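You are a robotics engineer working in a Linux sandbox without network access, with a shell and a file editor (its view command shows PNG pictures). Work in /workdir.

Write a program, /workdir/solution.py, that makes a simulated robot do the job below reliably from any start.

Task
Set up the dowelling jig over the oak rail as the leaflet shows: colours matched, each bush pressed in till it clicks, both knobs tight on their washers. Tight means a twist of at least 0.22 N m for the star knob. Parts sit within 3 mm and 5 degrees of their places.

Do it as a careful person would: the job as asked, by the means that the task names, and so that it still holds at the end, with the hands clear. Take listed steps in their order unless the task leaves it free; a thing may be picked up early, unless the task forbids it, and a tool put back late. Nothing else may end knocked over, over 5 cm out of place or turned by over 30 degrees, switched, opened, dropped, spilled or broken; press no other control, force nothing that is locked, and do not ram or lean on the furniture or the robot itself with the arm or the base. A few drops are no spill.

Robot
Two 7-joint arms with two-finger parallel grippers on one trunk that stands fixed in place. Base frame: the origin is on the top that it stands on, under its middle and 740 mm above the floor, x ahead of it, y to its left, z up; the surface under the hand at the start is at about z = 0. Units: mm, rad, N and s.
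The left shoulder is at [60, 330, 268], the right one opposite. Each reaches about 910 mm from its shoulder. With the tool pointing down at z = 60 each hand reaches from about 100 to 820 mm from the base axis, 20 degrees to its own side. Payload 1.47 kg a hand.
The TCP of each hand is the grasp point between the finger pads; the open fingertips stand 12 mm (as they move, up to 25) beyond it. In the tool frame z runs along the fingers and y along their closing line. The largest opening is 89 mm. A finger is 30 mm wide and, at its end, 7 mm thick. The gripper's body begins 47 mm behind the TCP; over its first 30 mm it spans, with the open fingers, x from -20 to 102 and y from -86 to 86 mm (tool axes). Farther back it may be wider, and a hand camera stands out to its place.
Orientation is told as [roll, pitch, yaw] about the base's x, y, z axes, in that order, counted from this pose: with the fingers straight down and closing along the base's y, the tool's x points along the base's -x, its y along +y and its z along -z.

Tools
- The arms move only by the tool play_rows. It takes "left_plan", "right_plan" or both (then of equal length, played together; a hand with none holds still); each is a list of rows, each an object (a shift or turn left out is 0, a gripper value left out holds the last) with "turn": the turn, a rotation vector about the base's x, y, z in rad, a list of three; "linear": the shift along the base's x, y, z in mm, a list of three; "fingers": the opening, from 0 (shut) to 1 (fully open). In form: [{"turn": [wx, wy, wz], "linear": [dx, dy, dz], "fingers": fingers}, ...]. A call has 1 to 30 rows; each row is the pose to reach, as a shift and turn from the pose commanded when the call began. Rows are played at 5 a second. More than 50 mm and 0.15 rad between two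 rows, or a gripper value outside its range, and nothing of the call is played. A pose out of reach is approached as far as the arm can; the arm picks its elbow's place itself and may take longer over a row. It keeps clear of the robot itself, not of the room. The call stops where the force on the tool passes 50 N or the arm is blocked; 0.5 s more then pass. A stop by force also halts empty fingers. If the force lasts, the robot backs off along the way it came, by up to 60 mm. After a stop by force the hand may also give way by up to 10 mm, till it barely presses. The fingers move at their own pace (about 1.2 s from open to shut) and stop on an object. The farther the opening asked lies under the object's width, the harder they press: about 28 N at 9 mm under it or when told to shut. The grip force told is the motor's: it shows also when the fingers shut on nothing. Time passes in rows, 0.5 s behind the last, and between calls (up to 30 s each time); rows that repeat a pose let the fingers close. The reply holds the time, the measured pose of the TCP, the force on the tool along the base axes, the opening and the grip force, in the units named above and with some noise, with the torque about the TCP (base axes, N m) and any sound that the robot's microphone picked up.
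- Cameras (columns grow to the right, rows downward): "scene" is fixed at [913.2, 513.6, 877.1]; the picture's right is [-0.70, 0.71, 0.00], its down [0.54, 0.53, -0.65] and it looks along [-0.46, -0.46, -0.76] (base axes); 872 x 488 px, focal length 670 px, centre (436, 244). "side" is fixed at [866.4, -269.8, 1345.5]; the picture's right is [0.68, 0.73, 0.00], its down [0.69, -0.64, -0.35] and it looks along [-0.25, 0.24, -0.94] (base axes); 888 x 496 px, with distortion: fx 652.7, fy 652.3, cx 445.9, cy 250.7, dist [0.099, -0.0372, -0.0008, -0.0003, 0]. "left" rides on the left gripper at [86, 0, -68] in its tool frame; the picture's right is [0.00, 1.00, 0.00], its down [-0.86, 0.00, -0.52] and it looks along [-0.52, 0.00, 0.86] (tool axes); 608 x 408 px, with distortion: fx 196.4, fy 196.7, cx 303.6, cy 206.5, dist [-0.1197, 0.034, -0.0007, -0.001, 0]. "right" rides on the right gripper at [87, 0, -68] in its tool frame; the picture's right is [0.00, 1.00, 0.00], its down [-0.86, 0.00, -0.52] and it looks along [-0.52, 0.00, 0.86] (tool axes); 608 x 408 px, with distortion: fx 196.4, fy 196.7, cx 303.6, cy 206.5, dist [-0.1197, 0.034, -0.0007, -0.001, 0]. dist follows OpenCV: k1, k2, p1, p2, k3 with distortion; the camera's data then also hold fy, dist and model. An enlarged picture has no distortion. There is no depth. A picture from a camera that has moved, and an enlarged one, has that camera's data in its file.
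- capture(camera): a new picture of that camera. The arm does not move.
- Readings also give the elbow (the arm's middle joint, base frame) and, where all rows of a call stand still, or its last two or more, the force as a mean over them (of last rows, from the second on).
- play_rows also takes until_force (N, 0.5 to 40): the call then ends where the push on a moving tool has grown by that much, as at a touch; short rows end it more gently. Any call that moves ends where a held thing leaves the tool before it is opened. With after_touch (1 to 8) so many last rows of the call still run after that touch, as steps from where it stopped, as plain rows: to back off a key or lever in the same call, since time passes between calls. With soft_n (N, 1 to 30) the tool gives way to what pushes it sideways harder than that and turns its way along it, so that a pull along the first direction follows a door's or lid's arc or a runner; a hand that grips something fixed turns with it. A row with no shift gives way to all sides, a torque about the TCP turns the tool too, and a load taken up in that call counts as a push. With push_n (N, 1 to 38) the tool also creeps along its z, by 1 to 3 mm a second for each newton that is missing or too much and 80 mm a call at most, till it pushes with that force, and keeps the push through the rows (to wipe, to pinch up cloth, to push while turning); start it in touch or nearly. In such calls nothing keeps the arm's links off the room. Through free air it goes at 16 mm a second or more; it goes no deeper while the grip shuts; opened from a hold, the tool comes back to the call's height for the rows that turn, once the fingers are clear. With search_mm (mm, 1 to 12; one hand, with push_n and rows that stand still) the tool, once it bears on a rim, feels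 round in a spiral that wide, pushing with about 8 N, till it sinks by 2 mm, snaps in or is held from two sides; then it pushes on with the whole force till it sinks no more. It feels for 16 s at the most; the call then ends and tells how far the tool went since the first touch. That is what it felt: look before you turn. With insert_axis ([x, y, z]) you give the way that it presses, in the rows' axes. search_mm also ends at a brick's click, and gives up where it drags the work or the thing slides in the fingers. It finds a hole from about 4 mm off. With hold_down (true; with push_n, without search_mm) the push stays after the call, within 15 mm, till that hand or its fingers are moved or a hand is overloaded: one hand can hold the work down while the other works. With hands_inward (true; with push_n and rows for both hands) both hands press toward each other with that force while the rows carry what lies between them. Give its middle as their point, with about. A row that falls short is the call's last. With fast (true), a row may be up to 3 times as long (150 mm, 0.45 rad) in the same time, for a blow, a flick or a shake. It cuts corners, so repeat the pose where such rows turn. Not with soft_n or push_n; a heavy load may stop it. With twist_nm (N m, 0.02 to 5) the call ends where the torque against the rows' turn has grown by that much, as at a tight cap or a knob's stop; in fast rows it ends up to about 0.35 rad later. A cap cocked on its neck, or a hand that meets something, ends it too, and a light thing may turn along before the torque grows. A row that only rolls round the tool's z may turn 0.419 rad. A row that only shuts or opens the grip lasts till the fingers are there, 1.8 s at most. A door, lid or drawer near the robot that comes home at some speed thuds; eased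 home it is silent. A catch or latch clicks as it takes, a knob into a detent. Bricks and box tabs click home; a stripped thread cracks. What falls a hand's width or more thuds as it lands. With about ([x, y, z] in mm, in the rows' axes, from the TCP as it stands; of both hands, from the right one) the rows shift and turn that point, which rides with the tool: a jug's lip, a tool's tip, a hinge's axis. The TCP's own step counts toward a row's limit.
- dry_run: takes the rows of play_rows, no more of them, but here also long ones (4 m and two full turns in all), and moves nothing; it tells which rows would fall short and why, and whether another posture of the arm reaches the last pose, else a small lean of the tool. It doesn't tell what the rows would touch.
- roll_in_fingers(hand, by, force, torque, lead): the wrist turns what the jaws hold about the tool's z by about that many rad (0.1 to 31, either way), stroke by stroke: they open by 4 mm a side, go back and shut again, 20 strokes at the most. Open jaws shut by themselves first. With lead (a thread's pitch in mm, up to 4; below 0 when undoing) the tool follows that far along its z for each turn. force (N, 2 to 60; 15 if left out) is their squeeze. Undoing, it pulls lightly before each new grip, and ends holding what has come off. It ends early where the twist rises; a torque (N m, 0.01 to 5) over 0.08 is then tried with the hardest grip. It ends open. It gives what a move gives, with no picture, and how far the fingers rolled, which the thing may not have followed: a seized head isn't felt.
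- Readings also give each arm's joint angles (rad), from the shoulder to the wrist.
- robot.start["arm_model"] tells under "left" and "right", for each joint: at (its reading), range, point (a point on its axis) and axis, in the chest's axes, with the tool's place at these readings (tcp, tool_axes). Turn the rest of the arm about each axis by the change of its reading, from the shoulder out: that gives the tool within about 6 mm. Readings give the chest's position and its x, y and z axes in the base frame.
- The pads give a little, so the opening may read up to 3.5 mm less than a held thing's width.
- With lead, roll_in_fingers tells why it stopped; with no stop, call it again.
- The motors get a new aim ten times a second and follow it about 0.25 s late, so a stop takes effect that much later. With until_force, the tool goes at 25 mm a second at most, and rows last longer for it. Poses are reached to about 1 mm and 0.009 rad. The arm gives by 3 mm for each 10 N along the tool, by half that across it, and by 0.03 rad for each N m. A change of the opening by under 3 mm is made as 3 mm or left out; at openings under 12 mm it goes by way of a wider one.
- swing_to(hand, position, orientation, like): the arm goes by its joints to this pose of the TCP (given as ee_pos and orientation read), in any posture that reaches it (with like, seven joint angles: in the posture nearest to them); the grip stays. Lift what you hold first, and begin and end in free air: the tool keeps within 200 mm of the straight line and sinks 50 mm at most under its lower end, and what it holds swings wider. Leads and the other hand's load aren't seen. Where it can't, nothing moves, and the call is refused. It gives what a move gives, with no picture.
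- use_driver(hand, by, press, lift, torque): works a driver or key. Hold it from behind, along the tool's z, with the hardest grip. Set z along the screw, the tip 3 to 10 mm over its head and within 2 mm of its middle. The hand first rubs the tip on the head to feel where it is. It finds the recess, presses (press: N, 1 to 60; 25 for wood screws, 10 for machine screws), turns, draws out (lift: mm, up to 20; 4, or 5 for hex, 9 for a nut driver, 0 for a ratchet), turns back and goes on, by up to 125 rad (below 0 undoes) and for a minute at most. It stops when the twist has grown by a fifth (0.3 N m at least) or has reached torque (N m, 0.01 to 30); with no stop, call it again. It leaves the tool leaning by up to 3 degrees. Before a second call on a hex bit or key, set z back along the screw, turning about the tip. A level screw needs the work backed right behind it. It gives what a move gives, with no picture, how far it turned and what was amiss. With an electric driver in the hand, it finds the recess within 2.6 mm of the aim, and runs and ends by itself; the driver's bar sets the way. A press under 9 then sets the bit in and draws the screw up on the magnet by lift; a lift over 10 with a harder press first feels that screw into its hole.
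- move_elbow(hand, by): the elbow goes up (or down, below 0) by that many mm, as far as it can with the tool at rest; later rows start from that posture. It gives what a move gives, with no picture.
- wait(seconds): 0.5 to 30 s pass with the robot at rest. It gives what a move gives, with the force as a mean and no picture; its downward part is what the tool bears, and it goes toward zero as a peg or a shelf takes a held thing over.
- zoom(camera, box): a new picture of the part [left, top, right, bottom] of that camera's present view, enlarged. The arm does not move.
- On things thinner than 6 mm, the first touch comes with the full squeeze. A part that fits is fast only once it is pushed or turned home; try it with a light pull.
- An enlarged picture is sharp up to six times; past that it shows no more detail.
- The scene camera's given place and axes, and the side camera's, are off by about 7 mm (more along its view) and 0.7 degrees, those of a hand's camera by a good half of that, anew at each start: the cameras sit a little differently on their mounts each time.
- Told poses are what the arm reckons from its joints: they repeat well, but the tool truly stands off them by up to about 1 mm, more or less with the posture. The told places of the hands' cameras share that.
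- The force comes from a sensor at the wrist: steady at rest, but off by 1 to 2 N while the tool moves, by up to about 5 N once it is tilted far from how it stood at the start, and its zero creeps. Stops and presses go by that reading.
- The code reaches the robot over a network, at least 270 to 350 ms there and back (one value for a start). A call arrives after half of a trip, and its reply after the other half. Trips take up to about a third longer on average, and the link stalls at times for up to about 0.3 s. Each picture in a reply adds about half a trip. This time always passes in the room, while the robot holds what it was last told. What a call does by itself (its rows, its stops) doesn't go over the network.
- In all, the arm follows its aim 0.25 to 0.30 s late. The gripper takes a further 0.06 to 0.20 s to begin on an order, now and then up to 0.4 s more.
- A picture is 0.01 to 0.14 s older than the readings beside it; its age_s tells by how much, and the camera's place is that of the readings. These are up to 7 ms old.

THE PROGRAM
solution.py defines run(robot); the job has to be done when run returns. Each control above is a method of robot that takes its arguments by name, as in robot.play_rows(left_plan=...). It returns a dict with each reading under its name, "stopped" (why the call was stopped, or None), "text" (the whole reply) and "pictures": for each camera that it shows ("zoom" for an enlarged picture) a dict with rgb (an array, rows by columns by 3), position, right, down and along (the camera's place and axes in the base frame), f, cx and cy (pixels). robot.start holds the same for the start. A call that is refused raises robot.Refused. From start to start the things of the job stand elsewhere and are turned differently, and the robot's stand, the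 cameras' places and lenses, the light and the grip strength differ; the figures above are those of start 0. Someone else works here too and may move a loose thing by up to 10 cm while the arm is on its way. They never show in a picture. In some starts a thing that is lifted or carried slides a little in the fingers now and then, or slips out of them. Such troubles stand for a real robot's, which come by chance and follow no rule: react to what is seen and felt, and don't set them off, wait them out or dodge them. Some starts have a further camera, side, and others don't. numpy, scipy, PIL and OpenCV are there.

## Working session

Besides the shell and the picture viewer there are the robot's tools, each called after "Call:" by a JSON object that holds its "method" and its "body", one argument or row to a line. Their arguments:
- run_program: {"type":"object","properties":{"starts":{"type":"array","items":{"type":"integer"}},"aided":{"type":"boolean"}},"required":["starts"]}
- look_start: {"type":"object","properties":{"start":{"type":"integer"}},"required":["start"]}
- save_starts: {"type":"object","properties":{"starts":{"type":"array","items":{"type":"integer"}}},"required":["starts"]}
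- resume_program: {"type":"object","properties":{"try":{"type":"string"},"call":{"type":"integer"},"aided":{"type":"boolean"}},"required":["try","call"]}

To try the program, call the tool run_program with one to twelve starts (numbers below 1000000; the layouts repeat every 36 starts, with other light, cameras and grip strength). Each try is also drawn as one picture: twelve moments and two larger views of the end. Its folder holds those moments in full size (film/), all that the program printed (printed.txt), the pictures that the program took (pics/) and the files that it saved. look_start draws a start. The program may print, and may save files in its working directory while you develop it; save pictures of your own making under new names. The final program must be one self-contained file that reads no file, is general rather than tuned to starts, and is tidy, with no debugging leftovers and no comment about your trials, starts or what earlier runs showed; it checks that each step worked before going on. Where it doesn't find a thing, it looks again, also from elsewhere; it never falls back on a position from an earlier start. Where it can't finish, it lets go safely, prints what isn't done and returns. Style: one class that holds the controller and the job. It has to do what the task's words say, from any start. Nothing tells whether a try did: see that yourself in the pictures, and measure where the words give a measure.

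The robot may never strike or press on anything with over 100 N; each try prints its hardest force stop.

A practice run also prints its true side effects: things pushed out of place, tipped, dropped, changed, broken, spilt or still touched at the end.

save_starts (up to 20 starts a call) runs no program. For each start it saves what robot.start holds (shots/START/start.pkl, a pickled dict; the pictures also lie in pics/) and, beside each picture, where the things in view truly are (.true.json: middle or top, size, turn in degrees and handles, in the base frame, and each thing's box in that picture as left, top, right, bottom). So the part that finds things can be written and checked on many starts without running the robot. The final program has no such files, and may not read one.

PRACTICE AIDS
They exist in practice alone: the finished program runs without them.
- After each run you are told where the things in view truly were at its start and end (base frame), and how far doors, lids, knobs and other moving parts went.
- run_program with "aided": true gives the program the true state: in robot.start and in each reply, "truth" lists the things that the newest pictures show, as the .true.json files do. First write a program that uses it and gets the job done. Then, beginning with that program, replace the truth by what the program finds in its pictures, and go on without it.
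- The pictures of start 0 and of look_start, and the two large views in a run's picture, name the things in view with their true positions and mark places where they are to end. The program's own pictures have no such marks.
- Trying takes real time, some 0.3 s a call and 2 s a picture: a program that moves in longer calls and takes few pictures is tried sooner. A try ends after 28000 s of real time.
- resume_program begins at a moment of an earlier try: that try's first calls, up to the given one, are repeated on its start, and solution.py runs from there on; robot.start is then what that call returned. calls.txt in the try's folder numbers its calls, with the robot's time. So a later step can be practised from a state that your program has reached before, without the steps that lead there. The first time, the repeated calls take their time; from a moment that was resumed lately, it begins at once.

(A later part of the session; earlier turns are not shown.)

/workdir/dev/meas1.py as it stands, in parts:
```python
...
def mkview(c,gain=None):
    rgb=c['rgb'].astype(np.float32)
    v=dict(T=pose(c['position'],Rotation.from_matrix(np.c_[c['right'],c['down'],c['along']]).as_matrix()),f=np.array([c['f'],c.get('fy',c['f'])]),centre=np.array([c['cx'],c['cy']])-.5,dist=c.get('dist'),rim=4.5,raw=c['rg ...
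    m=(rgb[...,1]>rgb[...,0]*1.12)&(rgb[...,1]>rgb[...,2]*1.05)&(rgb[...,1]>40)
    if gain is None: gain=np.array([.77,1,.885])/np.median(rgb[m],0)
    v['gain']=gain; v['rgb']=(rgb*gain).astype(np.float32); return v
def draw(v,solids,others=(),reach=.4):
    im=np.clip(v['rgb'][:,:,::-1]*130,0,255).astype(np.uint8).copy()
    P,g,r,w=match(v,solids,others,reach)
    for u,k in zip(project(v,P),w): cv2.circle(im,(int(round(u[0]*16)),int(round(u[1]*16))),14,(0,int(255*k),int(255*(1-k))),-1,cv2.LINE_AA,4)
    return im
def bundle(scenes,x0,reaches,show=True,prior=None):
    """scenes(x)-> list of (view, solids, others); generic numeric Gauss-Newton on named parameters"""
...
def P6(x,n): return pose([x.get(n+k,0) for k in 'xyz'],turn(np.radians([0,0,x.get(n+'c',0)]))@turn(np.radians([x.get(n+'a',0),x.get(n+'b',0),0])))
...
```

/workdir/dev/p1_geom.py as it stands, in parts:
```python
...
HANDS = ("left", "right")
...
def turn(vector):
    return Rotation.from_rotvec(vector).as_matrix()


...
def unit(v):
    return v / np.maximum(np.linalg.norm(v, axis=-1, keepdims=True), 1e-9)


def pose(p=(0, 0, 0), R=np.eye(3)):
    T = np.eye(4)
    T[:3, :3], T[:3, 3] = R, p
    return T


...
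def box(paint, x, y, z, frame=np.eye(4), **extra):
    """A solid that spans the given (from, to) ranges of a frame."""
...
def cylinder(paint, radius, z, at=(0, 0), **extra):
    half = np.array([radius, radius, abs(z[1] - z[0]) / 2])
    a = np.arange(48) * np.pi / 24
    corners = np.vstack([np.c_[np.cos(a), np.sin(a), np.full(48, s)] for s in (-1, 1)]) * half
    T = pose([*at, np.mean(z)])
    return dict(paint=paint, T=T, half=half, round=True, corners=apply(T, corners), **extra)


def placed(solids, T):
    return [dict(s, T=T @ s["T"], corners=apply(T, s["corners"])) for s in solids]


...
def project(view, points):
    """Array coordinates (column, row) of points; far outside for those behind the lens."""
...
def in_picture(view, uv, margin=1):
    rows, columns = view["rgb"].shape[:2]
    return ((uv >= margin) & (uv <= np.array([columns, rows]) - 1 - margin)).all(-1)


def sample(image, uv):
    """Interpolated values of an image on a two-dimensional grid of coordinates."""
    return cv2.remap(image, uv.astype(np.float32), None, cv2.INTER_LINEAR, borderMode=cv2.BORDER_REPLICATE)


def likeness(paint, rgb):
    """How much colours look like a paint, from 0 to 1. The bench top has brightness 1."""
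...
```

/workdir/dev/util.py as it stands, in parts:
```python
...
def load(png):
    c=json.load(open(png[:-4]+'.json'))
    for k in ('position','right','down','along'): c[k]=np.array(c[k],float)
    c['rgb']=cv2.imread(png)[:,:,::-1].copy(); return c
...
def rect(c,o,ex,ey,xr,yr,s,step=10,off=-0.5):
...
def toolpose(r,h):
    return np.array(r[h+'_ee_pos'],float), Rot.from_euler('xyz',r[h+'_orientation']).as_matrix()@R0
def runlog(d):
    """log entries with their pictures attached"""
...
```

View /workdir/m.png

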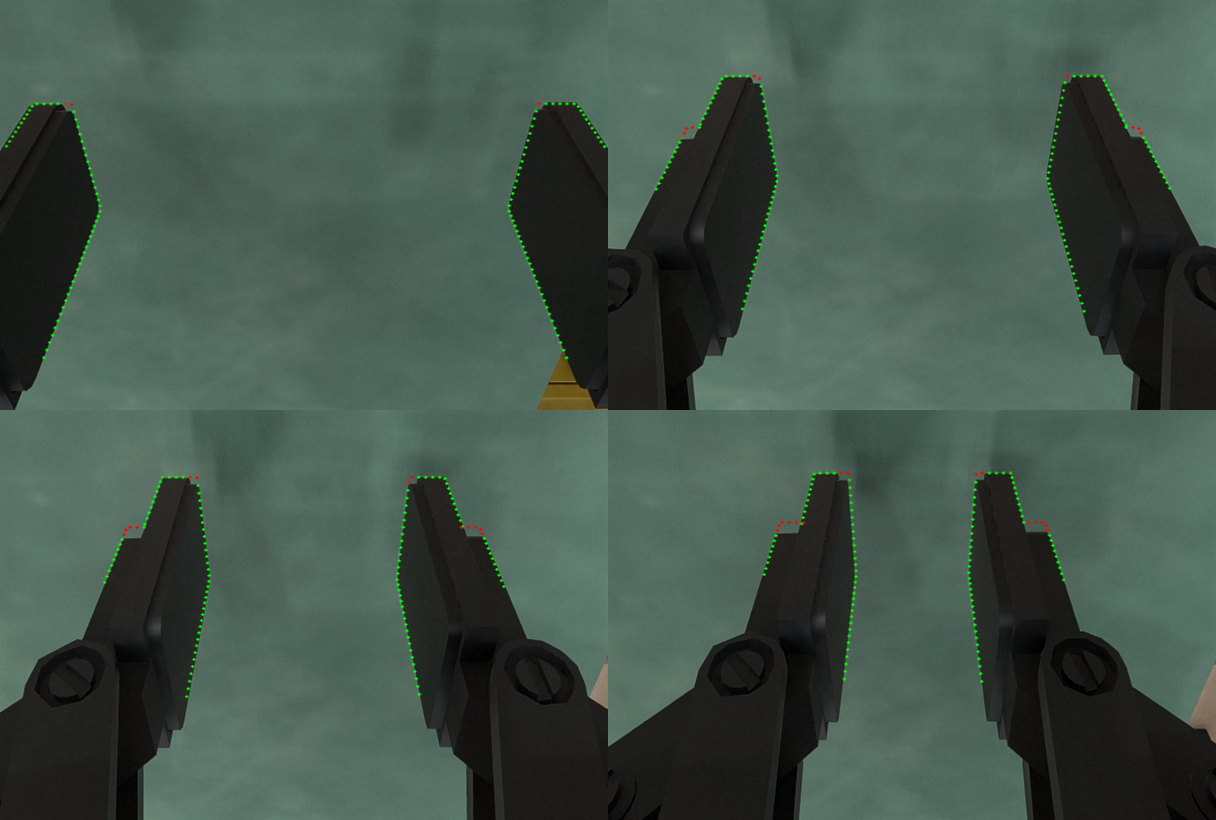

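```bash
cd /workdir; cat > dev/meas3.py <<'EOF'
from meas1 import *
st,L=runlog('runs/005_start0')
D={f.split('/')[-1][:3]:(r,f) for n,k,r,f in L if f}
g=mkview(load('runs/005_start0/pics/000_left.png'))['gain']
cal=pickle.load(open('dev/cal005.pkl','rb'))
V={k:mkview(load(D[k][1]),g) for k in D}
for v in V.values(): v['T']=v['T']@P6(cal,'c')
def run(keys,model,x,rs=(2,2,1.5,1,.7,.5,.4,.3,.3)):
    sc=lambda x:[(V[k],placed(model(x),P6(x,'o')),()) for k in keys]
    x=bundle(sc,x,rs); return [draw(*s) for s in sc(x)]
ims=[]
ims+=run(['031','039','047'],lambda x:[box('wood',(-x['L'],x['L']),(-x['W'],x['W']),(0,9)),box('edge',(-x['rl'],x['rl']),(x['r0'],x['r1']),(22,22))]+[cylinder('edge',x['hr'],(22,22),(s*x['hx'],x['hy'])) for s in (1,)],dict(ox=230,oy=0,oc=180,L=95,W=90,rl=85,r0=-77,r1=-43,hr=8,hx=60,hy=-60))[:1]
bush=lambda p:(lambda x:[cylinder(p,x['r'],(x['z0'],x['z1'])),cylinder('edge',x['ring'],(x['z1'],x['z1'])),cylinder('dark',x['bore'],(x['z1'],x['z1']))])
ims+=run(['028','036','044'],bush('red'),dict(ox=230,oy=60,r=13,z0=22,z1=34,ring=4.2,bore=3.2))[:1]
ims+=run(['029','037','045'],bush('blue'),dict(ox=290,oy=60,r=13,z0=22,z1=34,ring=6.2,bore=5.2))[1:2]
ims+=run(['030','038','046'],bush('yellow'),dict(ox=158,oy=97,r=13,z0=11,z1=23,ring=5.2,bore=4.2))[:1]
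ims+=run(['026','034','042'],lambda x:[cylinder('brass',x['r'],(x['z0'],x['z1'])),cylinder('edge',x['bore'],(x['z1'],x['z1']))],dict(ox=275,oy=3,r=13,z0=17,z1=23,bore=4.3))[:1]
def knob(x):
    s=[cylinder('dark',x['hub'],(9,x['z0']))]+[cylinder('dark',x['lr'],(x['z0'],x['z1']),(x['lc']*np.cos(a),x['lc']*np.sin(a))) for a in np.arange(6)*np.pi/3]
    return s+[cylinder('dark',x['core'],(x['z0'],x['z1']))]
ims+=run(['027','035','043'],knob,dict(ox=267,oy=-47,oc=-3,hub=9,z0=24,z1=38,lr=5,lc=15.5,core=16))[:1]
cv2.imwrite('m.png',np.vstack([np.hstack(ims[:3]),np.hstack(ims[3:])]))
c=load(D['043'][1]); T=V['043']['T']; c.update(position=T[:3,3],right=T[:3,0],down=T[:3,1],along=T[:3,2])
a=rect(c,[267,-47,38],[1,0,0],[0,-1,0],(-28,28),(-28,28),10,5)
c=load('runs/002_start0/pics/008_zoom.png'); t=np.radians(-166)
b=rect(c,[808,13,9],[np.cos(t),np.sin(t),0],[np.sin(t),-np.cos(t),0],(-170,170),(-93.3,93.3),3,10)
cv2.imwrite('m2.png',np.hstack([a,b[:560]]))
EOF
python3 dev/meas3.py
```

```text
rms 0.152 ox=230.39(0.01) oy=-0.41(0.01) oc=180.11(0.01) L=94.54(0.02) W=89.18(0.01) rl=84.73(0.03) r0=-76.66(0.02) r1=-42.87(0.02) hr=7.62(0.03) hx=59.26(0.05) hy=-59.66(0.05)
rms 0.126 ox=230.26(0.01) oy=59.31(0.01) r=12.59(0.02) z0=21.13(0.06) z1=33.49(0.03) ring=3.59(0.02) bore=3.59(0.02)
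rms 0.116 ox=290.23(0.01) oy=59.52(0.01) r=12.65(0.01) z0=21.22(0.05) z1=33.45(0.02) ring=5.60(0.01) bore=5.59(0.01)
rms 0.105 ox=158.16(0.01) oy=96.64(0.01) r=12.78(0.01) z0=10.44(0.04) z1=22.40(0.03) ring=4.60(0.01) bore=4.60(0.01)
rms 0.109 ox=275.27(0.01) oy=2.46(0.01) r=12.92(0.01) z0=16.05(0.05) z1=22.40(0.03) bore=4.21(0.02)
rms 0.125 ox=267.57(0.01) oy=-47.46(0.02) oc=-2.17(0.06) hub=9.49(0.04) z0=24.46(0.05) z1=36.46(0.03) lr=5.10(0.03) lc=15.40(0.04) core=15.67(0.03)
```

View /workdir/m.png

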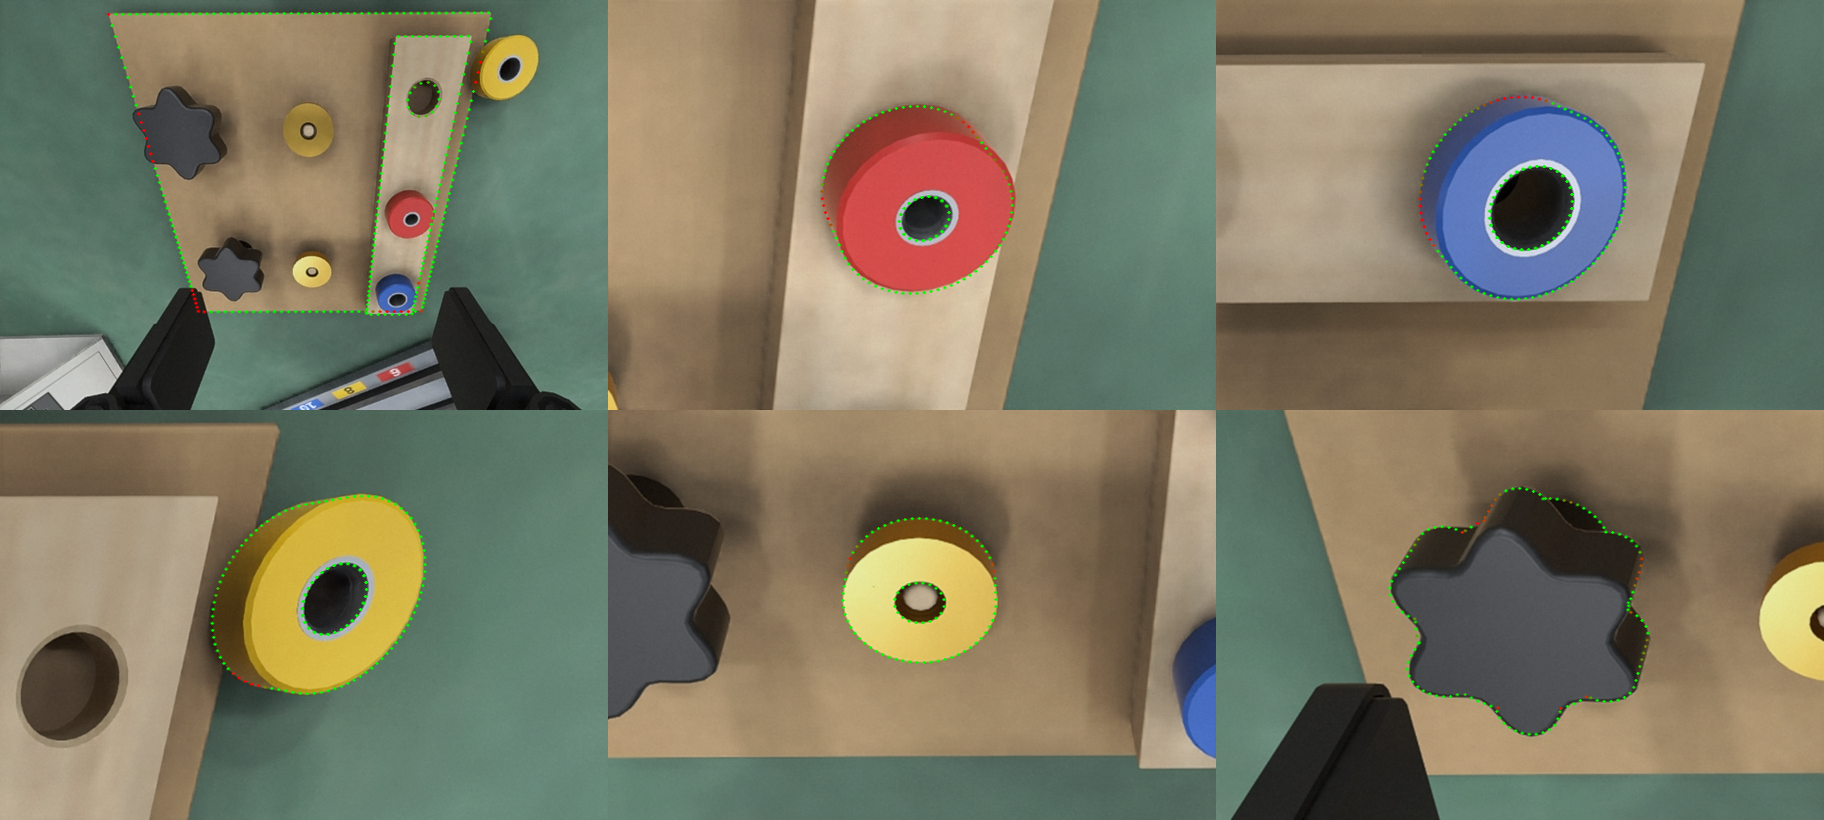

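View /workdir/m2.png

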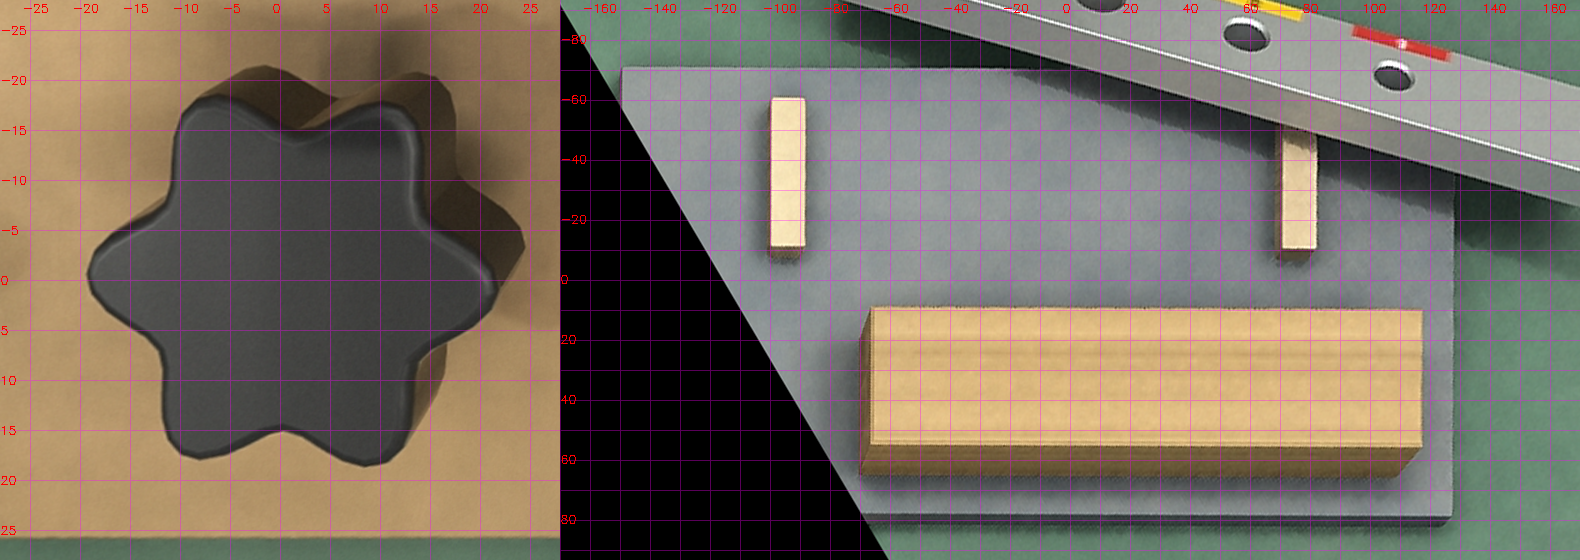

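```bash
cd /workdir; cat > dev/p2_models.py <<'EOF'


# ------------------------------------------------------------------ models
# A solid without paint only hides things and stands in the way; a flat one is
# only a mark to be seen. Round parts have their origin in the middle of the
# piece that the fingers take, with z up when they stand the right way.

COLOURS = ("red", "yellow", "blue")
PLATE_TOP, RAIL_TOP, BAR_TOP, STUD_TOP = 12.0, 36.0, 48.0, 66.0
STUD_X, BUSH_X, THREAD_PITCH = 118.0, dict(zip(COLOURS, (-50.0, 0.0, 50.0))), 1.25
BORE = dict(zip(COLOURS, (3.6, 4.6, 5.6)))
SHANK = dict(zip(COLOURS, (6.0, 7.0, 8.0)))


def label(colour, y, z):
    return box(colour, (BUSH_X[colour] - 17, BUSH_X[colour] + 17), y, (z, z))


def bush_model(colour):
    return [cylinder(colour, 12.8, (-6, 6)), cylinder("steel", SHANK[colour], (-17, -6)),
            cylinder("dark", BORE[colour], (6, 6)), cylinder("dark", BORE[colour] - 0.5, (-17, -17))]


LEAFLET_FACE = pose((0, -96.5, 0), turn(-0.47 * X))
MODELS = {
    "bed": [box("grey", (-139.8, 139.8), (-54.8, 54.8), (0, 11.4)),
            box("frame", (-102.1, 102.1), (-34.6, 34.6), (PLATE_TOP, 19.4)),
            *[label(c, (-51.8, -38.2), PLATE_TOP) for c in COLOURS],
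            *[cylinder(None, 4, (PLATE_TOP, STUD_TOP - 0.5), (x, 0)) for x in (-STUD_X, STUD_X)],
            *[cylinder("edge", 3, (STUD_TOP, STUD_TOP), (x, 0)) for x in (-STUD_X, STUD_X)]],
    "board": [box("wood", (-94.8, 94.8), (-89.6, 89.6), (0, 9)),
              box(None, (-85, 85), (-77, -43), (9, 22)),
              box("edge", (-84.8, 84.8), (-76.8, -43), (22, 22)),
              *[cylinder(None, 3, (9, 21), (x, y)) for x in (-45, 45) for y in (-3, 58)]],
    "tray": [box("steel", (-140, 140), (-75, 75), (0, 9)),
             *[box("wood", (x - 6, x + 6), (15, 65), (9, 17)) for x in (-85, 85)]],
    "leaflet": [box("paper", (-210, 210), (0, 3), (0, 297), LEAFLET_FACE),
                box(None, (-210, 210), (-96.5, 96.5), (0, 4)),
                box(None, (-135, 135), (0, 40), (20, 250), LEAFLET_FACE)],
    "rail": [box("wood", (-90, 90), (-22.5, 22.5), (-12, 12))],
    "bar": [box("steel", (-134, 134), (-20, 20), (-6, 6)),
            *[label(c, (-20, -13), 6) for c in COLOURS],
            *[cylinder("edge", SHANK[c] + 1, (6, 6), (BUSH_X[c], 0)) for c in COLOURS],
            *[cylinder("edge", 4.5, (6, 6), (x, 0)) for x in (-STUD_X, STUD_X)]],
    "washer": [cylinder("brass", 12.95, (-3, 3)),
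               *[cylinder("edge", 4.2, (z, z)) for z in (-3, 3)]],
    "knob": [cylinder("dark", 15.7, (-6.2, 6.2)), cylinder("dark", 9.5, (-22.2, -6.2)),
             *[cylinder("dark", 5.1, (-6.2, 6.2), 15.4 * turn(k * np.pi / 3 * Z)[:2, 0]) for k in range(6)]],
    **{c: bush_model(c) for c in COLOURS},
}
TRUNK = [cylinder(None, 60, (0, 130)), cylinder(None, 35, (0, 1200))]


def finger_tip(opening):
    """How far the finger tips stand beyond the TCP: the linkage swings them out as they shut."""
    return float(np.sqrt(53 ** 2 - (opening / 2 - 10) ** 2) - 28)


def hand_model(opening):
    """The fingers, their linkage and the gripper's body, in the tool frame."""
    tip, y = finger_tip(opening) - 0.6, opening / 2
    solids = []
    for s in (-1, 1):
        solids += [box("dark", (-14.8, 14.8), (s * y, s * (y + 7.25)), (tip - 38, tip)),
                   box(None, (-8, 8), (s * (y + 6), s * (y + 14.4)), (tip - 45, tip - 6.5)),
                   box(None, (-17, 17), (s * (y + 2), s * (y + 24)), (tip - 70, tip - 36)),
                   box(None, (-7, 7), (s * (y + 2), s * (0.72 * y + 55)), (tip - 100, tip - 54))]
    camera = pose((91, 0, -82), turn(-0.54 * Y))
    return solids + [box(None, (-23, 30), (-52, 52), (-90, -47)), box(None, (-34, 37), (-52, 52), (-150, -90)),
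                     box(None, (-56, -33), (-18, 18), (-119, -79)),
                     box(None, (-13, 13), (-13, 13), (-13, 13), camera, lens=True),
                     box(None, (-70, -12), (-5, 5), (-6, 6), pose((91, 0, -83), turn(-0.6 * Y)), lens=True),
                     box(None, (-9, 9), (30, 52), (-173, -155)), cylinder(None, 38, (-290, -150))]
EOF
cat > dev/ov1.py <<'EOF'
from meas1 import *
exec(open('dev/p2_models.py').read())
NAMES={'grey jig bed':'bed','dowelling jig leaflet':'leaflet','bush board':'board','guide bar board':'tray'}
def hullplot(im,v,solids,col):
    for s in solids:
        u=project(v,s['corners'])
        if u.min()>-5e3: cv2.polylines(im,[cv2.convexHull(u.astype(np.int32))],True,col,1,cv2.LINE_AA)
ims=[]
for s,cam in ((14,'scene'),(10,'scene'),(15,'scene'),(4,'scene')):
    c=load(f'shots/{s}/pics/000_{cam}.png'); v=mkview(c); im=c['rgb'][:,:,::-1].copy(); st=pickle.load(open(f'shots/{s}/start.pkl','rb'))
    for t in json.load(open(f'shots/{s}/pics/000_{cam}.true.json'))['things']:
        if t['name'] in NAMES: hullplot(im,v,placed(MODELS[NAMES[t['name']]],pose([*t['centre'][:2],0],turn(np.radians(t['yaw'])*Z))),(255,0,255))
    hullplot(im,v,TRUNK,(0,255,255))
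    for h in HANDS:
        hullplot(im,v,placed(hand_model(88.7),pose(*toolpose(st,h))),(0,0,255))
        m=st['arm_model'][h]; P=np.array(m['point'])+[0,0,268]; A=np.array(m['axis'])
        S,U,E,W=P[0],P[2],P[3],P[4]
        d=A[4]*np.sign(A[4]@(W-E)); F=W-342.5*d
        sph=[(S-z*Z,66) for z in (268,200,140,70)]+[(S,85),(S+(U-S)*.3,75),(S+(U-S)*.55,62),(S+(U-S)*.8,65),(E,80),(F+40*d,65),(F+110*d,55),(F+180*d,52),(F+250*d,60),(W,62)]
        for p,r in sph:
            z=(p-c['position'])@c['along']
            if z>50: cv2.circle(im,tuple(project(v,p).astype(int)),int(r*c['f']/z),(255,128,0),1,cv2.LINE_AA)
        if s==14: print(h,np.round([np.linalg.norm(U-S),np.linalg.norm(E-U),np.linalg.norm(F-E)]))
    ims.append(cv2.resize(im,(872,488)))
cv2.imwrite('m.png',np.vstack([np.hstack(ims[:2]),np.hstack(ims[2:])]))
EOF
python3 dev/ov1.py
```

```text
left [293.  53.  78.]
right [293.  52.  78.]
```

View /workdir/m.png

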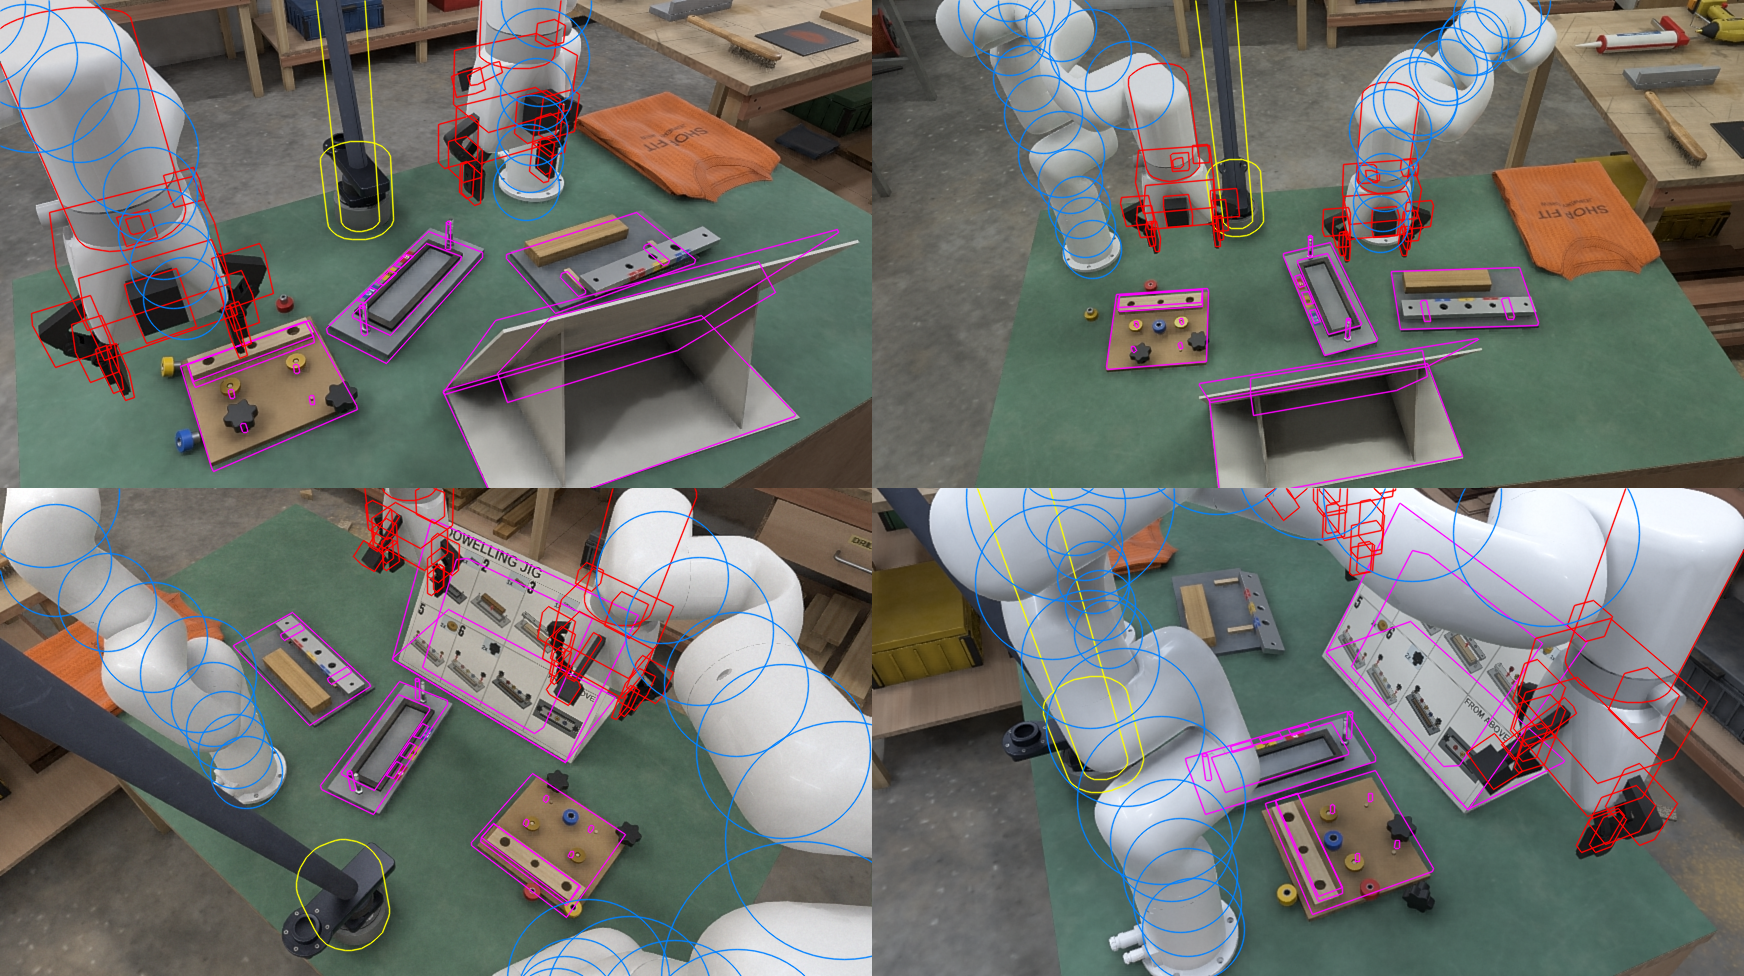

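```bash
cd /workdir; cat > dev/carve.py <<'EOF'
from meas1 import *
# whiteness statistics in link-fixed frames
acc={}
xs=np.arange(-140,141,4.)
for s in sorted(int(p.split('/')[1]) for p in glob.glob('shots/*')):
    st=pickle.load(open(f'shots/{s}/start.pkl','rb'))
    for cam in ('scene','side'):
        c=load(f'shots/{s}/pics/000_{cam}.png'); v=mkview(c); notarm=np.maximum.reduce([likeness('green',v['rgb']),likeness('wood',v['rgb'])]).astype(np.float32)
        for h in HANDS:
            m=st['arm_model'][h]; P=np.array(m['point'])+[0,0,268]; A=np.array(m['axis']); S,U,E,W=P[0],P[2],P[3],P[4]
            d=A[4]*np.sign(A[4]@(W-E))
            for name,o,ey,ez,zr in (('up',S,A[1],unit(U-S),(-100,160)),('elb',E,A[3],unit(U-S),(-200,100)),('fore',W,A[5],d,(-300,100))):
                ex=np.cross(ey,ez); zs=np.arange(zr[0],zr[1],4.)
                G=o+xs[:,None,None,None]*ex+xs[None,:,None,None]*ey+zs[None,None,:,None]*ez
                u=project(v,G); ok=in_picture(v,u); val=sample(notarm,u.reshape(len(xs),-1,2)).reshape(ok.shape)*ok
                a=acc.setdefault((h,name),[0,0]); a[0]=a[0]+(val>.7); a[1]=a[1]+ok
ims=[]
for k,(n,t) in acc.items():
    solid=(n<=1)&(t>3)
    for ax in (0,1):
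        im=(solid.sum(ax).T*6).clip(0,255).astype(np.uint8); im=cv2.cvtColor(cv2.resize(im,None,fx=4,fy=4,interpolation=0),8)
        im=np.pad(im,((0,410-im.shape[0]),(0,4),(0,0)))
        for x in range(-100,101,50): cv2.line(im,(x+142,0),(x+142,410),(0,0,255) if x==0 else (120,60,0))
        for y in range(0,400,50): cv2.line(im,(0,y),(290,y),(120,60,0))
        cv2.putText(im,f'{k[0]} {k[1]} {"yx"[ax]}',(4,400),0,.5,(0,255,255)); ims.append(im)
cv2.imwrite('m.png',np.vstack([np.hstack(ims[:6]),np.hstack(ims[6:])]))
EOF
python3 dev/carve.py
```

```text
(no output)
```

View /workdir/m.png

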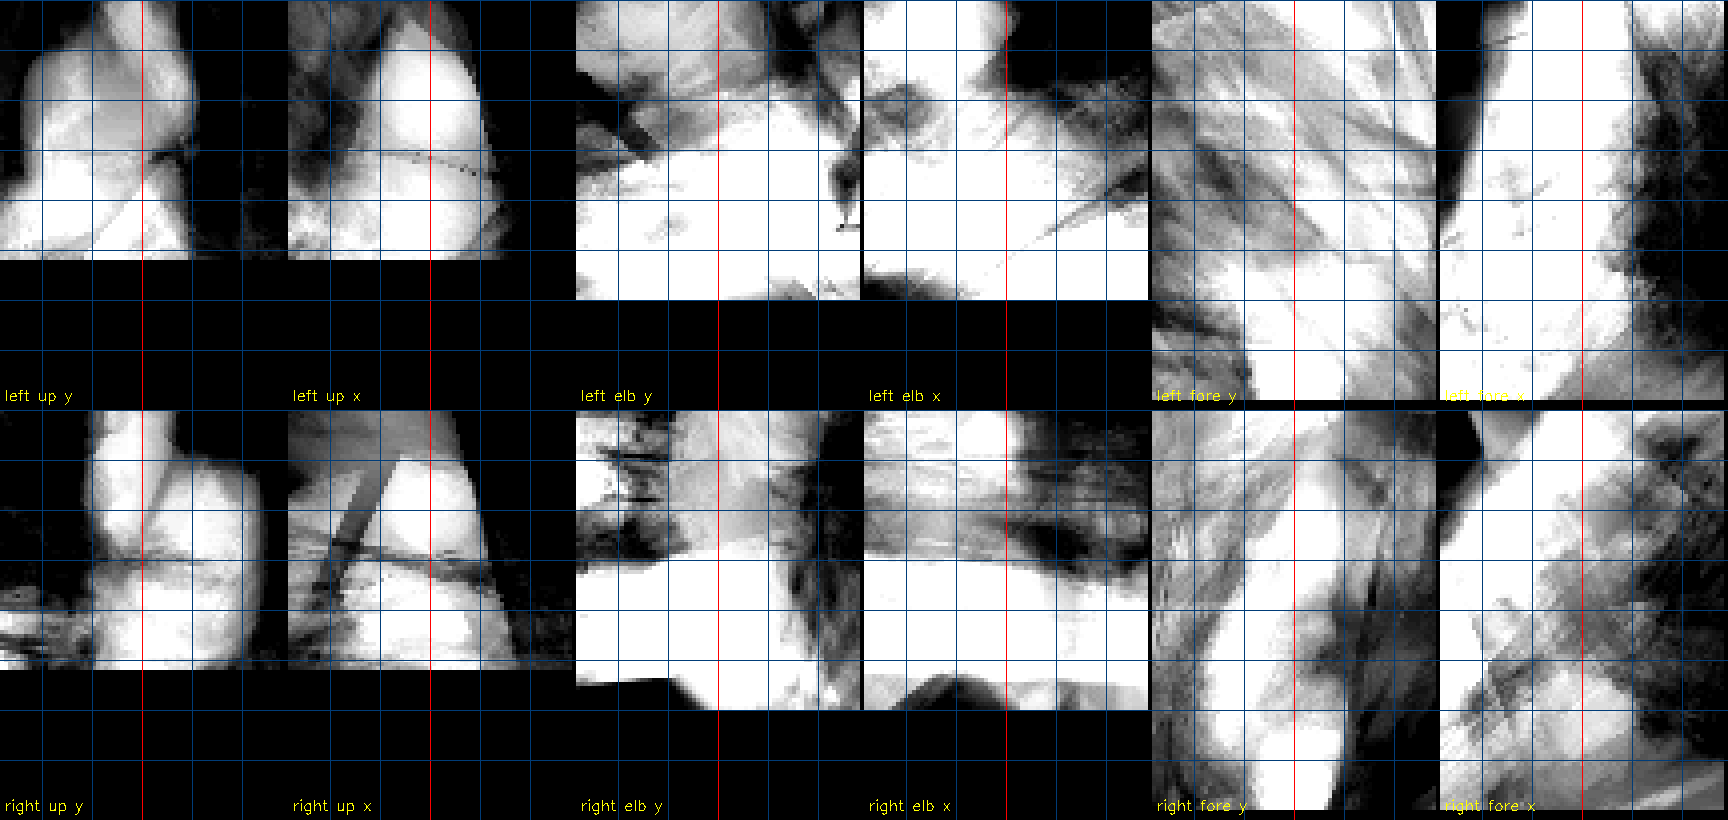

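```bash
cd /workdir; cat > solution.py <<'EOF'
import numpy as np, time, os
def run(robot):
    t0=time.time(); print('t0',t0%10000, os.cpu_count(), os.getcwd())
    a=np.random.rand(300,600,3); t=time.time()
    for i in range(50): np.linalg.norm(np.abs(a@np.eye(3)),axis=-1)
    print('cpu',time.time()-t)
    for i in range(2):
        t=time.time(); robot.wait(seconds=10); print('wait',time.time()-t)
    t=time.time(); robot.capture(camera='left'); print('cap',time.time()-t)
    print('end',time.time()%10000)
EOF
python3 -c "
import numpy as np,time
a=np.random.rand(300,600,3); t=time.time()
for i in range(50): np.linalg.norm(np.abs(a@np.eye(3)),axis=-1)
print(time.time()-t)"
```

```text
0.24553465843200684
```

Call:
{"method": "run_program", "body": {
  "starts": [0,1,2,3,4,6],
  "aided": true
}}

```text
start 0: the program ran to its end; ended at 23 s after 3 calls; force stops 0; side effects: none; picture: runs/006_start0/film.png
truly, at the start (base frame, mm): grey jig bed middle [464.0, 61.0, 33.0], turned -56.0 degrees; oak rail middle [770.0, 45.0, 21.0], turned -166.0 degrees; guide bar middle [764.0, -73.0, 20.0], turned -3.0 degrees; thick washer middle [275.0, 3.0, 20.0], turned -180.0 degrees; thick washer middle [185.0, 3.0, 20.0], turned -180.0 degrees; red drill bush middle [230.0, 60.0, 23.0], turned -180.0 degrees; yellow drill bush middle [158.0, 97.0, 12.0], turned 77.0 degrees; blue drill bush middle [290.0, 60.0, 23.0], turned -180.0 degrees; star knob middle [267.0, -47.0, 24.0], turned -3.0 degrees; star knob middle [185.0, -58.0, 24.0], turned -180.0 degrees; dowelling jig leaflet middle [573.0, -273.0, 133.0], turned -178.0 degrees; bush board middle [230.0, 0.0, 11.0], turned -180.0 degrees
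truly, at the end (base frame, mm): grey jig bed middle [464.0, 61.0, 33.0], turned -56.0 degrees; oak rail middle [770.0, 45.0, 21.0], turned -166.0 degrees; guide bar middle [764.0, -73.0, 20.0], turned -3.0 degrees; thick washer middle [275.0, 3.0, 20.0], turned -180.0 degrees; thick washer middle [185.0, 3.0, 20.0], turned -180.0 degrees; red drill bush middle [230.0, 60.0, 23.0], turned -180.0 degrees; yellow drill bush middle [158.0, 97.0, 12.0], turned 77.0 degrees; blue drill bush middle [290.0, 60.0, 23.0], turned -180.0 degrees; star knob middle [267.0, -47.0, 24.0], turned -3.0 degrees; star knob middle [185.0, -58.0, 24.0], turned -180.0 degrees; dowelling jig leaflet middle [573.0, -273.0, 133.0], turned -178.0 degrees; bush board middle [230.0, 0.0, 11.0], turned -180.0 degrees
t0 9597.327709197998 2 /workdir/runs/006_start0
cpu 0.25931501388549805
wait 17.893152952194214
wait 19.510915279388428
cap 1.8594756126403809
end 9636.863267421722

start 1: the program ran to its end; ended at 23 s after 3 calls; force stops 0; side effects: none; picture: runs/006_start1/film.png
truly, at the start (base frame, mm): grey jig bed middle [424.0, -274.0, 33.0], turned 36.0 degrees; oak rail middle [201.0, -31.0, 21.0], turned -49.0 degrees; guide bar middle [344.0, -8.0, 12.0], turned -52.0 degrees; thick washer middle [581.0, -373.0, 20.0], turned -45.0 degrees; thick washer middle [645.0, -437.0, 20.0], turned -45.0 degrees; red drill bush middle [538.0, -478.0, 12.0], turned 137.0 degrees; yellow drill bush middle [615.0, -488.0, 23.0], turned -45.0 degrees; blue drill bush middle [723.0, -455.0, 12.0], turned 49.0 degrees; star knob middle [624.0, -330.0, 24.0], turned -45.0 degrees; star knob middle [688.0, -394.0, 24.0], turned -45.0 degrees; dowelling jig leaflet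 middle [668.0, -82.0, 133.0], turned -44.0 degrees; guide bar board middle [210.0, 17.0, 9.0], turned -50.0 degrees; bush board middle [615.0, -403.0, 11.0], turned -45.0 degrees
truly, at the end (base frame, mm): grey jig bed middle [424.0, -274.0, 33.0], turned 36.0 degrees; oak rail middle [201.0, -31.0, 21.0], turned -49.0 degrees; guide bar middle [344.0, -8.0, 12.0], turned -52.0 degrees; thick washer middle [581.0, -373.0, 20.0], turned -45.0 degrees; thick washer middle [645.0, -437.0, 20.0], turned -45.0 degrees; red drill bush middle [538.0, -478.0, 12.0], turned 137.0 degrees; yellow drill bush middle [615.0, -488.0, 23.0], turned -45.0 degrees; blue drill bush middle [723.0, -455.0, 12.0], turned 49.0 degrees; star knob middle [624.0, -330.0, 24.0], turned -45.0 degrees; star knob middle [688.0, -394.0, 24.0], turned -45.0 degrees; dowelling jig leaflet middle [668.0, -82.0, 133.0], turned -44.0 degrees; guide bar board middle [210.0, 17.0, 9.0], turned -50.0 degrees; bush board middle [615.0, -403.0, 11.0], turned -45.0 degrees
t0 9572.301627397537 2 /workdir/runs/006_start1
cpu 0.24919986724853516
wait 18.723373413085938
wait 19.187907457351685
cap 2.315232515335083
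end 9612.78752732277

start 2: the program ran to its end; ended at 22 s after 3 calls; force stops 0; side effects: none; picture: runs/006_start2/film.png
truly, at the start (base frame, mm): grey jig bed middle [477.0, 50.0, 33.0], turned -123.0 degrees; oak rail middle [825.0, 55.0, 21.0], turned 160.0 degrees; guide bar middle [827.0, -25.0, 23.0], turned 160.0 degrees; thick washer middle [275.0, 3.0, 20.0], turned -180.0 degrees; thick washer middle [185.0, 3.0, 20.0], turned -180.0 degrees; red drill bush middle [145.0, 100.0, 12.0], turned 6.0 degrees; yellow drill bush middle [219.0, 108.0, 12.0], turned 17.0 degrees; blue drill bush middle [290.0, 60.0, 23.0], turned -180.0 degrees; star knob middle [275.0, -58.0, 24.0], turned -180.0 degrees; star knob middle [149.0, -69.0, 24.0], turned 72.0 degrees; dowelling jig leaflet middle [598.0, -234.0, 133.0], turned 179.0 degrees; bush board middle [230.0, 0.0, 11.0], turned -180.0 degrees
truly, at the end (base frame, mm): grey jig bed middle [477.0, 50.0, 33.0], turned -123.0 degrees; oak rail middle [825.0, 55.0, 21.0], turned 160.0 degrees; guide bar middle [827.0, -25.0, 23.0], turned 160.0 degrees; thick washer middle [275.0, 3.0, 20.0], turned -180.0 degrees; thick washer middle [185.0, 3.0, 20.0], turned -180.0 degrees; red drill bush middle [145.0, 100.0, 12.0], turned 6.0 degrees; yellow drill bush middle [219.0, 108.0, 12.0], turned 17.0 degrees; blue drill bush middle [290.0, 60.0, 23.0], turned -180.0 degrees; star knob middle [275.0, -58.0, 24.0], turned -180.0 degrees; star knob middle [149.0, -69.0, 24.0], turned 72.0 degrees; dowelling jig leaflet middle [598.0, -234.0, 133.0], turned 179.0 degrees; bush board middle [230.0, 0.0, 11.0], turned -180.0 degrees
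t0 9573.781029224396 2 /workdir/runs/006_start2
cpu 0.22204232215881348
wait 18.62299609184265
wait 18.062182903289795
cap 2.068437099456787
end 9612.766297101974

start 3: the program ran to its end; ended at 23 s after 3 calls; force stops 0; side effects: none; picture: runs/006_start3/film.png
truly, at the start (base frame, mm): grey jig bed middle [367.0, -238.0, 33.0], turned -164.0 degrees; oak rail middle [191.0, -49.0, 21.0], turned -45.0 degrees; guide bar middle [235.0, 107.0, 12.0], turned 154.0 degrees; thick washer middle [581.0, -373.0, 20.0], turned -45.0 degrees; thick washer middle [645.0, -437.0, 20.0], turned -45.0 degrees; red drill bush middle [747.0, -418.0, 12.0], turned -98.0 degrees; yellow drill bush middle [598.0, -507.0, 21.0], turned 140.0 degrees; blue drill bush middle [698.0, -469.0, 12.0], turned -30.0 degrees; star knob middle [624.0, -330.0, 24.0], turned -45.0 degrees; star knob middle [688.0, -394.0, 24.0], turned -45.0 degrees; dowelling jig leaflet middle [669.0, -99.0, 133.0], turned -38.0 degrees; bush board middle [615.0, -403.0, 11.0], turned -45.0 degrees; guide bar board middle [198.0, 0.0, 9.0], turned -45.0 degrees
truly, at the end (base frame, mm): grey jig bed middle [367.0, -238.0, 33.0], turned -164.0 degrees; oak rail middle [191.0, -49.0, 21.0], turned -45.0 degrees; guide bar middle [235.0, 107.0, 12.0], turned 154.0 degrees; thick washer middle [581.0, -373.0, 20.0], turned -45.0 degrees; thick washer middle [645.0, -437.0, 20.0], turned -45.0 degrees; red drill bush middle [747.0, -418.0, 12.0], turned -98.0 degrees; yellow drill bush middle [598.0, -507.0, 21.0], turned 140.0 degrees; blue drill bush middle [698.0, -469.0, 12.0], turned -30.0 degrees; star knob middle [624.0, -330.0, 24.0], turned -45.0 degrees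; star knob middle [688.0, -394.0, 24.0], turned -45.0 degrees; dowelling jig leaflet middle [669.0, -99.0, 133.0], turned -38.0 degrees; bush board middle [615.0, -403.0, 11.0], turned -45.0 degrees; guide bar board middle [198.0, 0.0, 9.0], turned -45.0 degrees
t0 9572.11238527298 2 /workdir/runs/006_start3
cpu 0.24456357955932617
wait 19.150883197784424
wait 19.83505129814148
cap 2.02953839302063
end 9613.38996720314

start 4: the program ran to its end; ended at 22 s after 3 calls; force stops 0; side effects: none; picture: runs/006_start4/film.png
truly, at the start (base frame, mm): grey jig bed middle [261.0, -99.0, 33.0], turned -179.0 degrees; oak rail middle [247.0, 316.0, 21.0], turned -98.0 degrees; guide bar middle [369.0, 299.0, 12.0], turned -98.0 degrees; thick washer middle [297.0, -225.0, 20.0], turned -90.0 degrees; thick washer middle [297.0, -315.0, 20.0], turned -90.0 degrees; red drill bush middle [297.0, -363.0, 21.0], turned -14.0 degrees; yellow drill bush middle [195.0, -326.0, 12.0], turned -169.0 degrees; blue drill bush middle [283.0, -274.0, 21.0], turned 73.0 degrees; star knob middle [358.0, -391.0, 18.0], turned -46.0 degrees; star knob middle [379.0, -293.0, 24.0], turned -155.0 degrees; dowelling jig leaflet middle [556.0, -66.0, 133.0], turned -82.0 degrees; bush board middle [300.0, -270.0, 11.0], turned -90.0 degrees
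truly, at the end (base frame, mm): grey jig bed middle [261.0, -99.0, 33.0], turned -179.0 degrees; oak rail middle [247.0, 316.0, 21.0], turned -98.0 degrees; guide bar middle [369.0, 299.0, 12.0], turned -98.0 degrees; thick washer middle [297.0, -225.0, 20.0], turned -90.0 degrees; thick washer middle [297.0, -315.0, 20.0], turned -90.0 degrees; red drill bush middle [297.0, -363.0, 21.0], turned -14.0 degrees; yellow drill bush middle [195.0, -326.0, 12.0], turned -169.0 degrees; blue drill bush middle [283.0, -274.0, 21.0], turned 73.0 degrees; star knob middle [358.0, -391.0, 18.0], turned -46.0 degrees; star knob middle [379.0, -293.0, 24.0], turned -155.0 degrees; dowelling jig leaflet middle [556.0, -66.0, 133.0], turned -82.0 degrees; bush board middle [300.0, -270.0, 11.0], turned -90.0 degrees
t0 9599.077293395996 2 /workdir/runs/006_start4
cpu 0.2624809741973877
wait 17.20691466331482
wait 17.704365015029907
cap 1.876171350479126
end 9636.13959312439

start 6: the program ran to its end; ended at 22 s after 3 calls; force stops 0; side effects: none; picture: runs/006_start6/film.png
truly, at the start (base frame, mm): grey jig bed middle [402.0, -296.0, 33.0], turned 32.0 degrees; oak rail middle [191.0, -134.0, 19.0], turned -130.0 degrees; guide bar middle [212.0, 90.0, 19.0], turned -36.0 degrees; thick washer middle [576.0, -377.0, 20.0], turned -43.0 degrees; thick washer middle [642.0, -438.0, 20.0], turned -43.0 degrees; red drill bush middle [609.0, -552.0, 12.0], turned 114.0 degrees; yellow drill bush middle [654.0, -512.0, 12.0], turned 158.0 degrees; blue drill bush middle [505.0, -455.0, 11.0], turned -53.0 degrees; star knob middle [641.0, -341.0, 24.0], turned -159.0 degrees; star knob middle [684.0, -393.0, 24.0], turned -43.0 degrees; dowelling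 jig leaflet middle [634.0, -97.0, 133.0], turned -40.0 degrees; guide bar board middle [190.0, 8.0, 9.0], turned -45.0 degrees; bush board middle [611.0, -405.0, 11.0], turned -43.0 degrees
truly, at the end (base frame, mm): grey jig bed middle [402.0, -296.0, 33.0], turned 32.0 degrees; oak rail middle [191.0, -134.0, 19.0], turned -130.0 degrees; guide bar middle [212.0, 90.0, 19.0], turned -36.0 degrees; thick washer middle [576.0, -377.0, 20.0], turned -43.0 degrees; thick washer middle [642.0, -438.0, 20.0], turned -43.0 degrees; red drill bush middle [609.0, -552.0, 12.0], turned 114.0 degrees; yellow drill bush middle [654.0, -512.0, 12.0], turned 158.0 degrees; blue drill bush middle [505.0, -455.0, 11.0], turned -53.0 degrees; star knob middle [641.0, -341.0, 24.0], turned -159.0 degrees; star knob middle [684.0, -393.0, 24.0], turned -43.0 degrees; dowelling jig leaflet middle [634.0, -97.0, 133.0], turned -40.0 degrees; guide bar board middle [190.0, 8.0, 9.0], turned -45.0 degrees; bush board middle [611.0, -405.0, 11.0], turned -43.0 degrees
t0 9573.982785701752 2 /workdir/runs/006_start6
cpu 0.23051929473876953
wait 18.800422191619873
wait 20.288483381271362
cap 2.0714688301086426
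end 9615.384678125381
```

```bash
cd /workdir; for d in $(ls -d runs/* | tail -6); do echo $d $(cat $d/printed.txt); done
```

```text
runs/006_start0 t0 9597.327709197998 2 /workdir/runs/006_start0 cpu 0.25931501388549805 wait 17.893152952194214 wait 19.510915279388428 cap 1.8594756126403809 end 9636.863267421722
runs/006_start1 t0 9572.301627397537 2 /workdir/runs/006_start1 cpu 0.24919986724853516 wait 18.723373413085938 wait 19.187907457351685 cap 2.315232515335083 end 9612.78752732277
runs/006_start2 t0 9573.781029224396 2 /workdir/runs/006_start2 cpu 0.22204232215881348 wait 18.62299609184265 wait 18.062182903289795 cap 2.068437099456787 end 9612.766297101974
runs/006_start3 t0 9572.11238527298 2 /workdir/runs/006_start3 cpu 0.24456357955932617 wait 19.150883197784424 wait 19.83505129814148 cap 2.02953839302063 end 9613.38996720314
runs/006_start4 t0 9599.077293395996 2 /workdir/runs/006_start4 cpu 0.2624809741973877 wait 17.20691466331482 wait 17.704365015029907 cap 1.876171350479126 end 9636.13959312439
runs/006_start6 t0 9573.982785701752 2 /workdir/runs/006_start6 cpu 0.23051929473876953 wait 18.800422191619873 wait 20.288483381271362 cap 2.0714688301086426 end 9615.384678125381
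```

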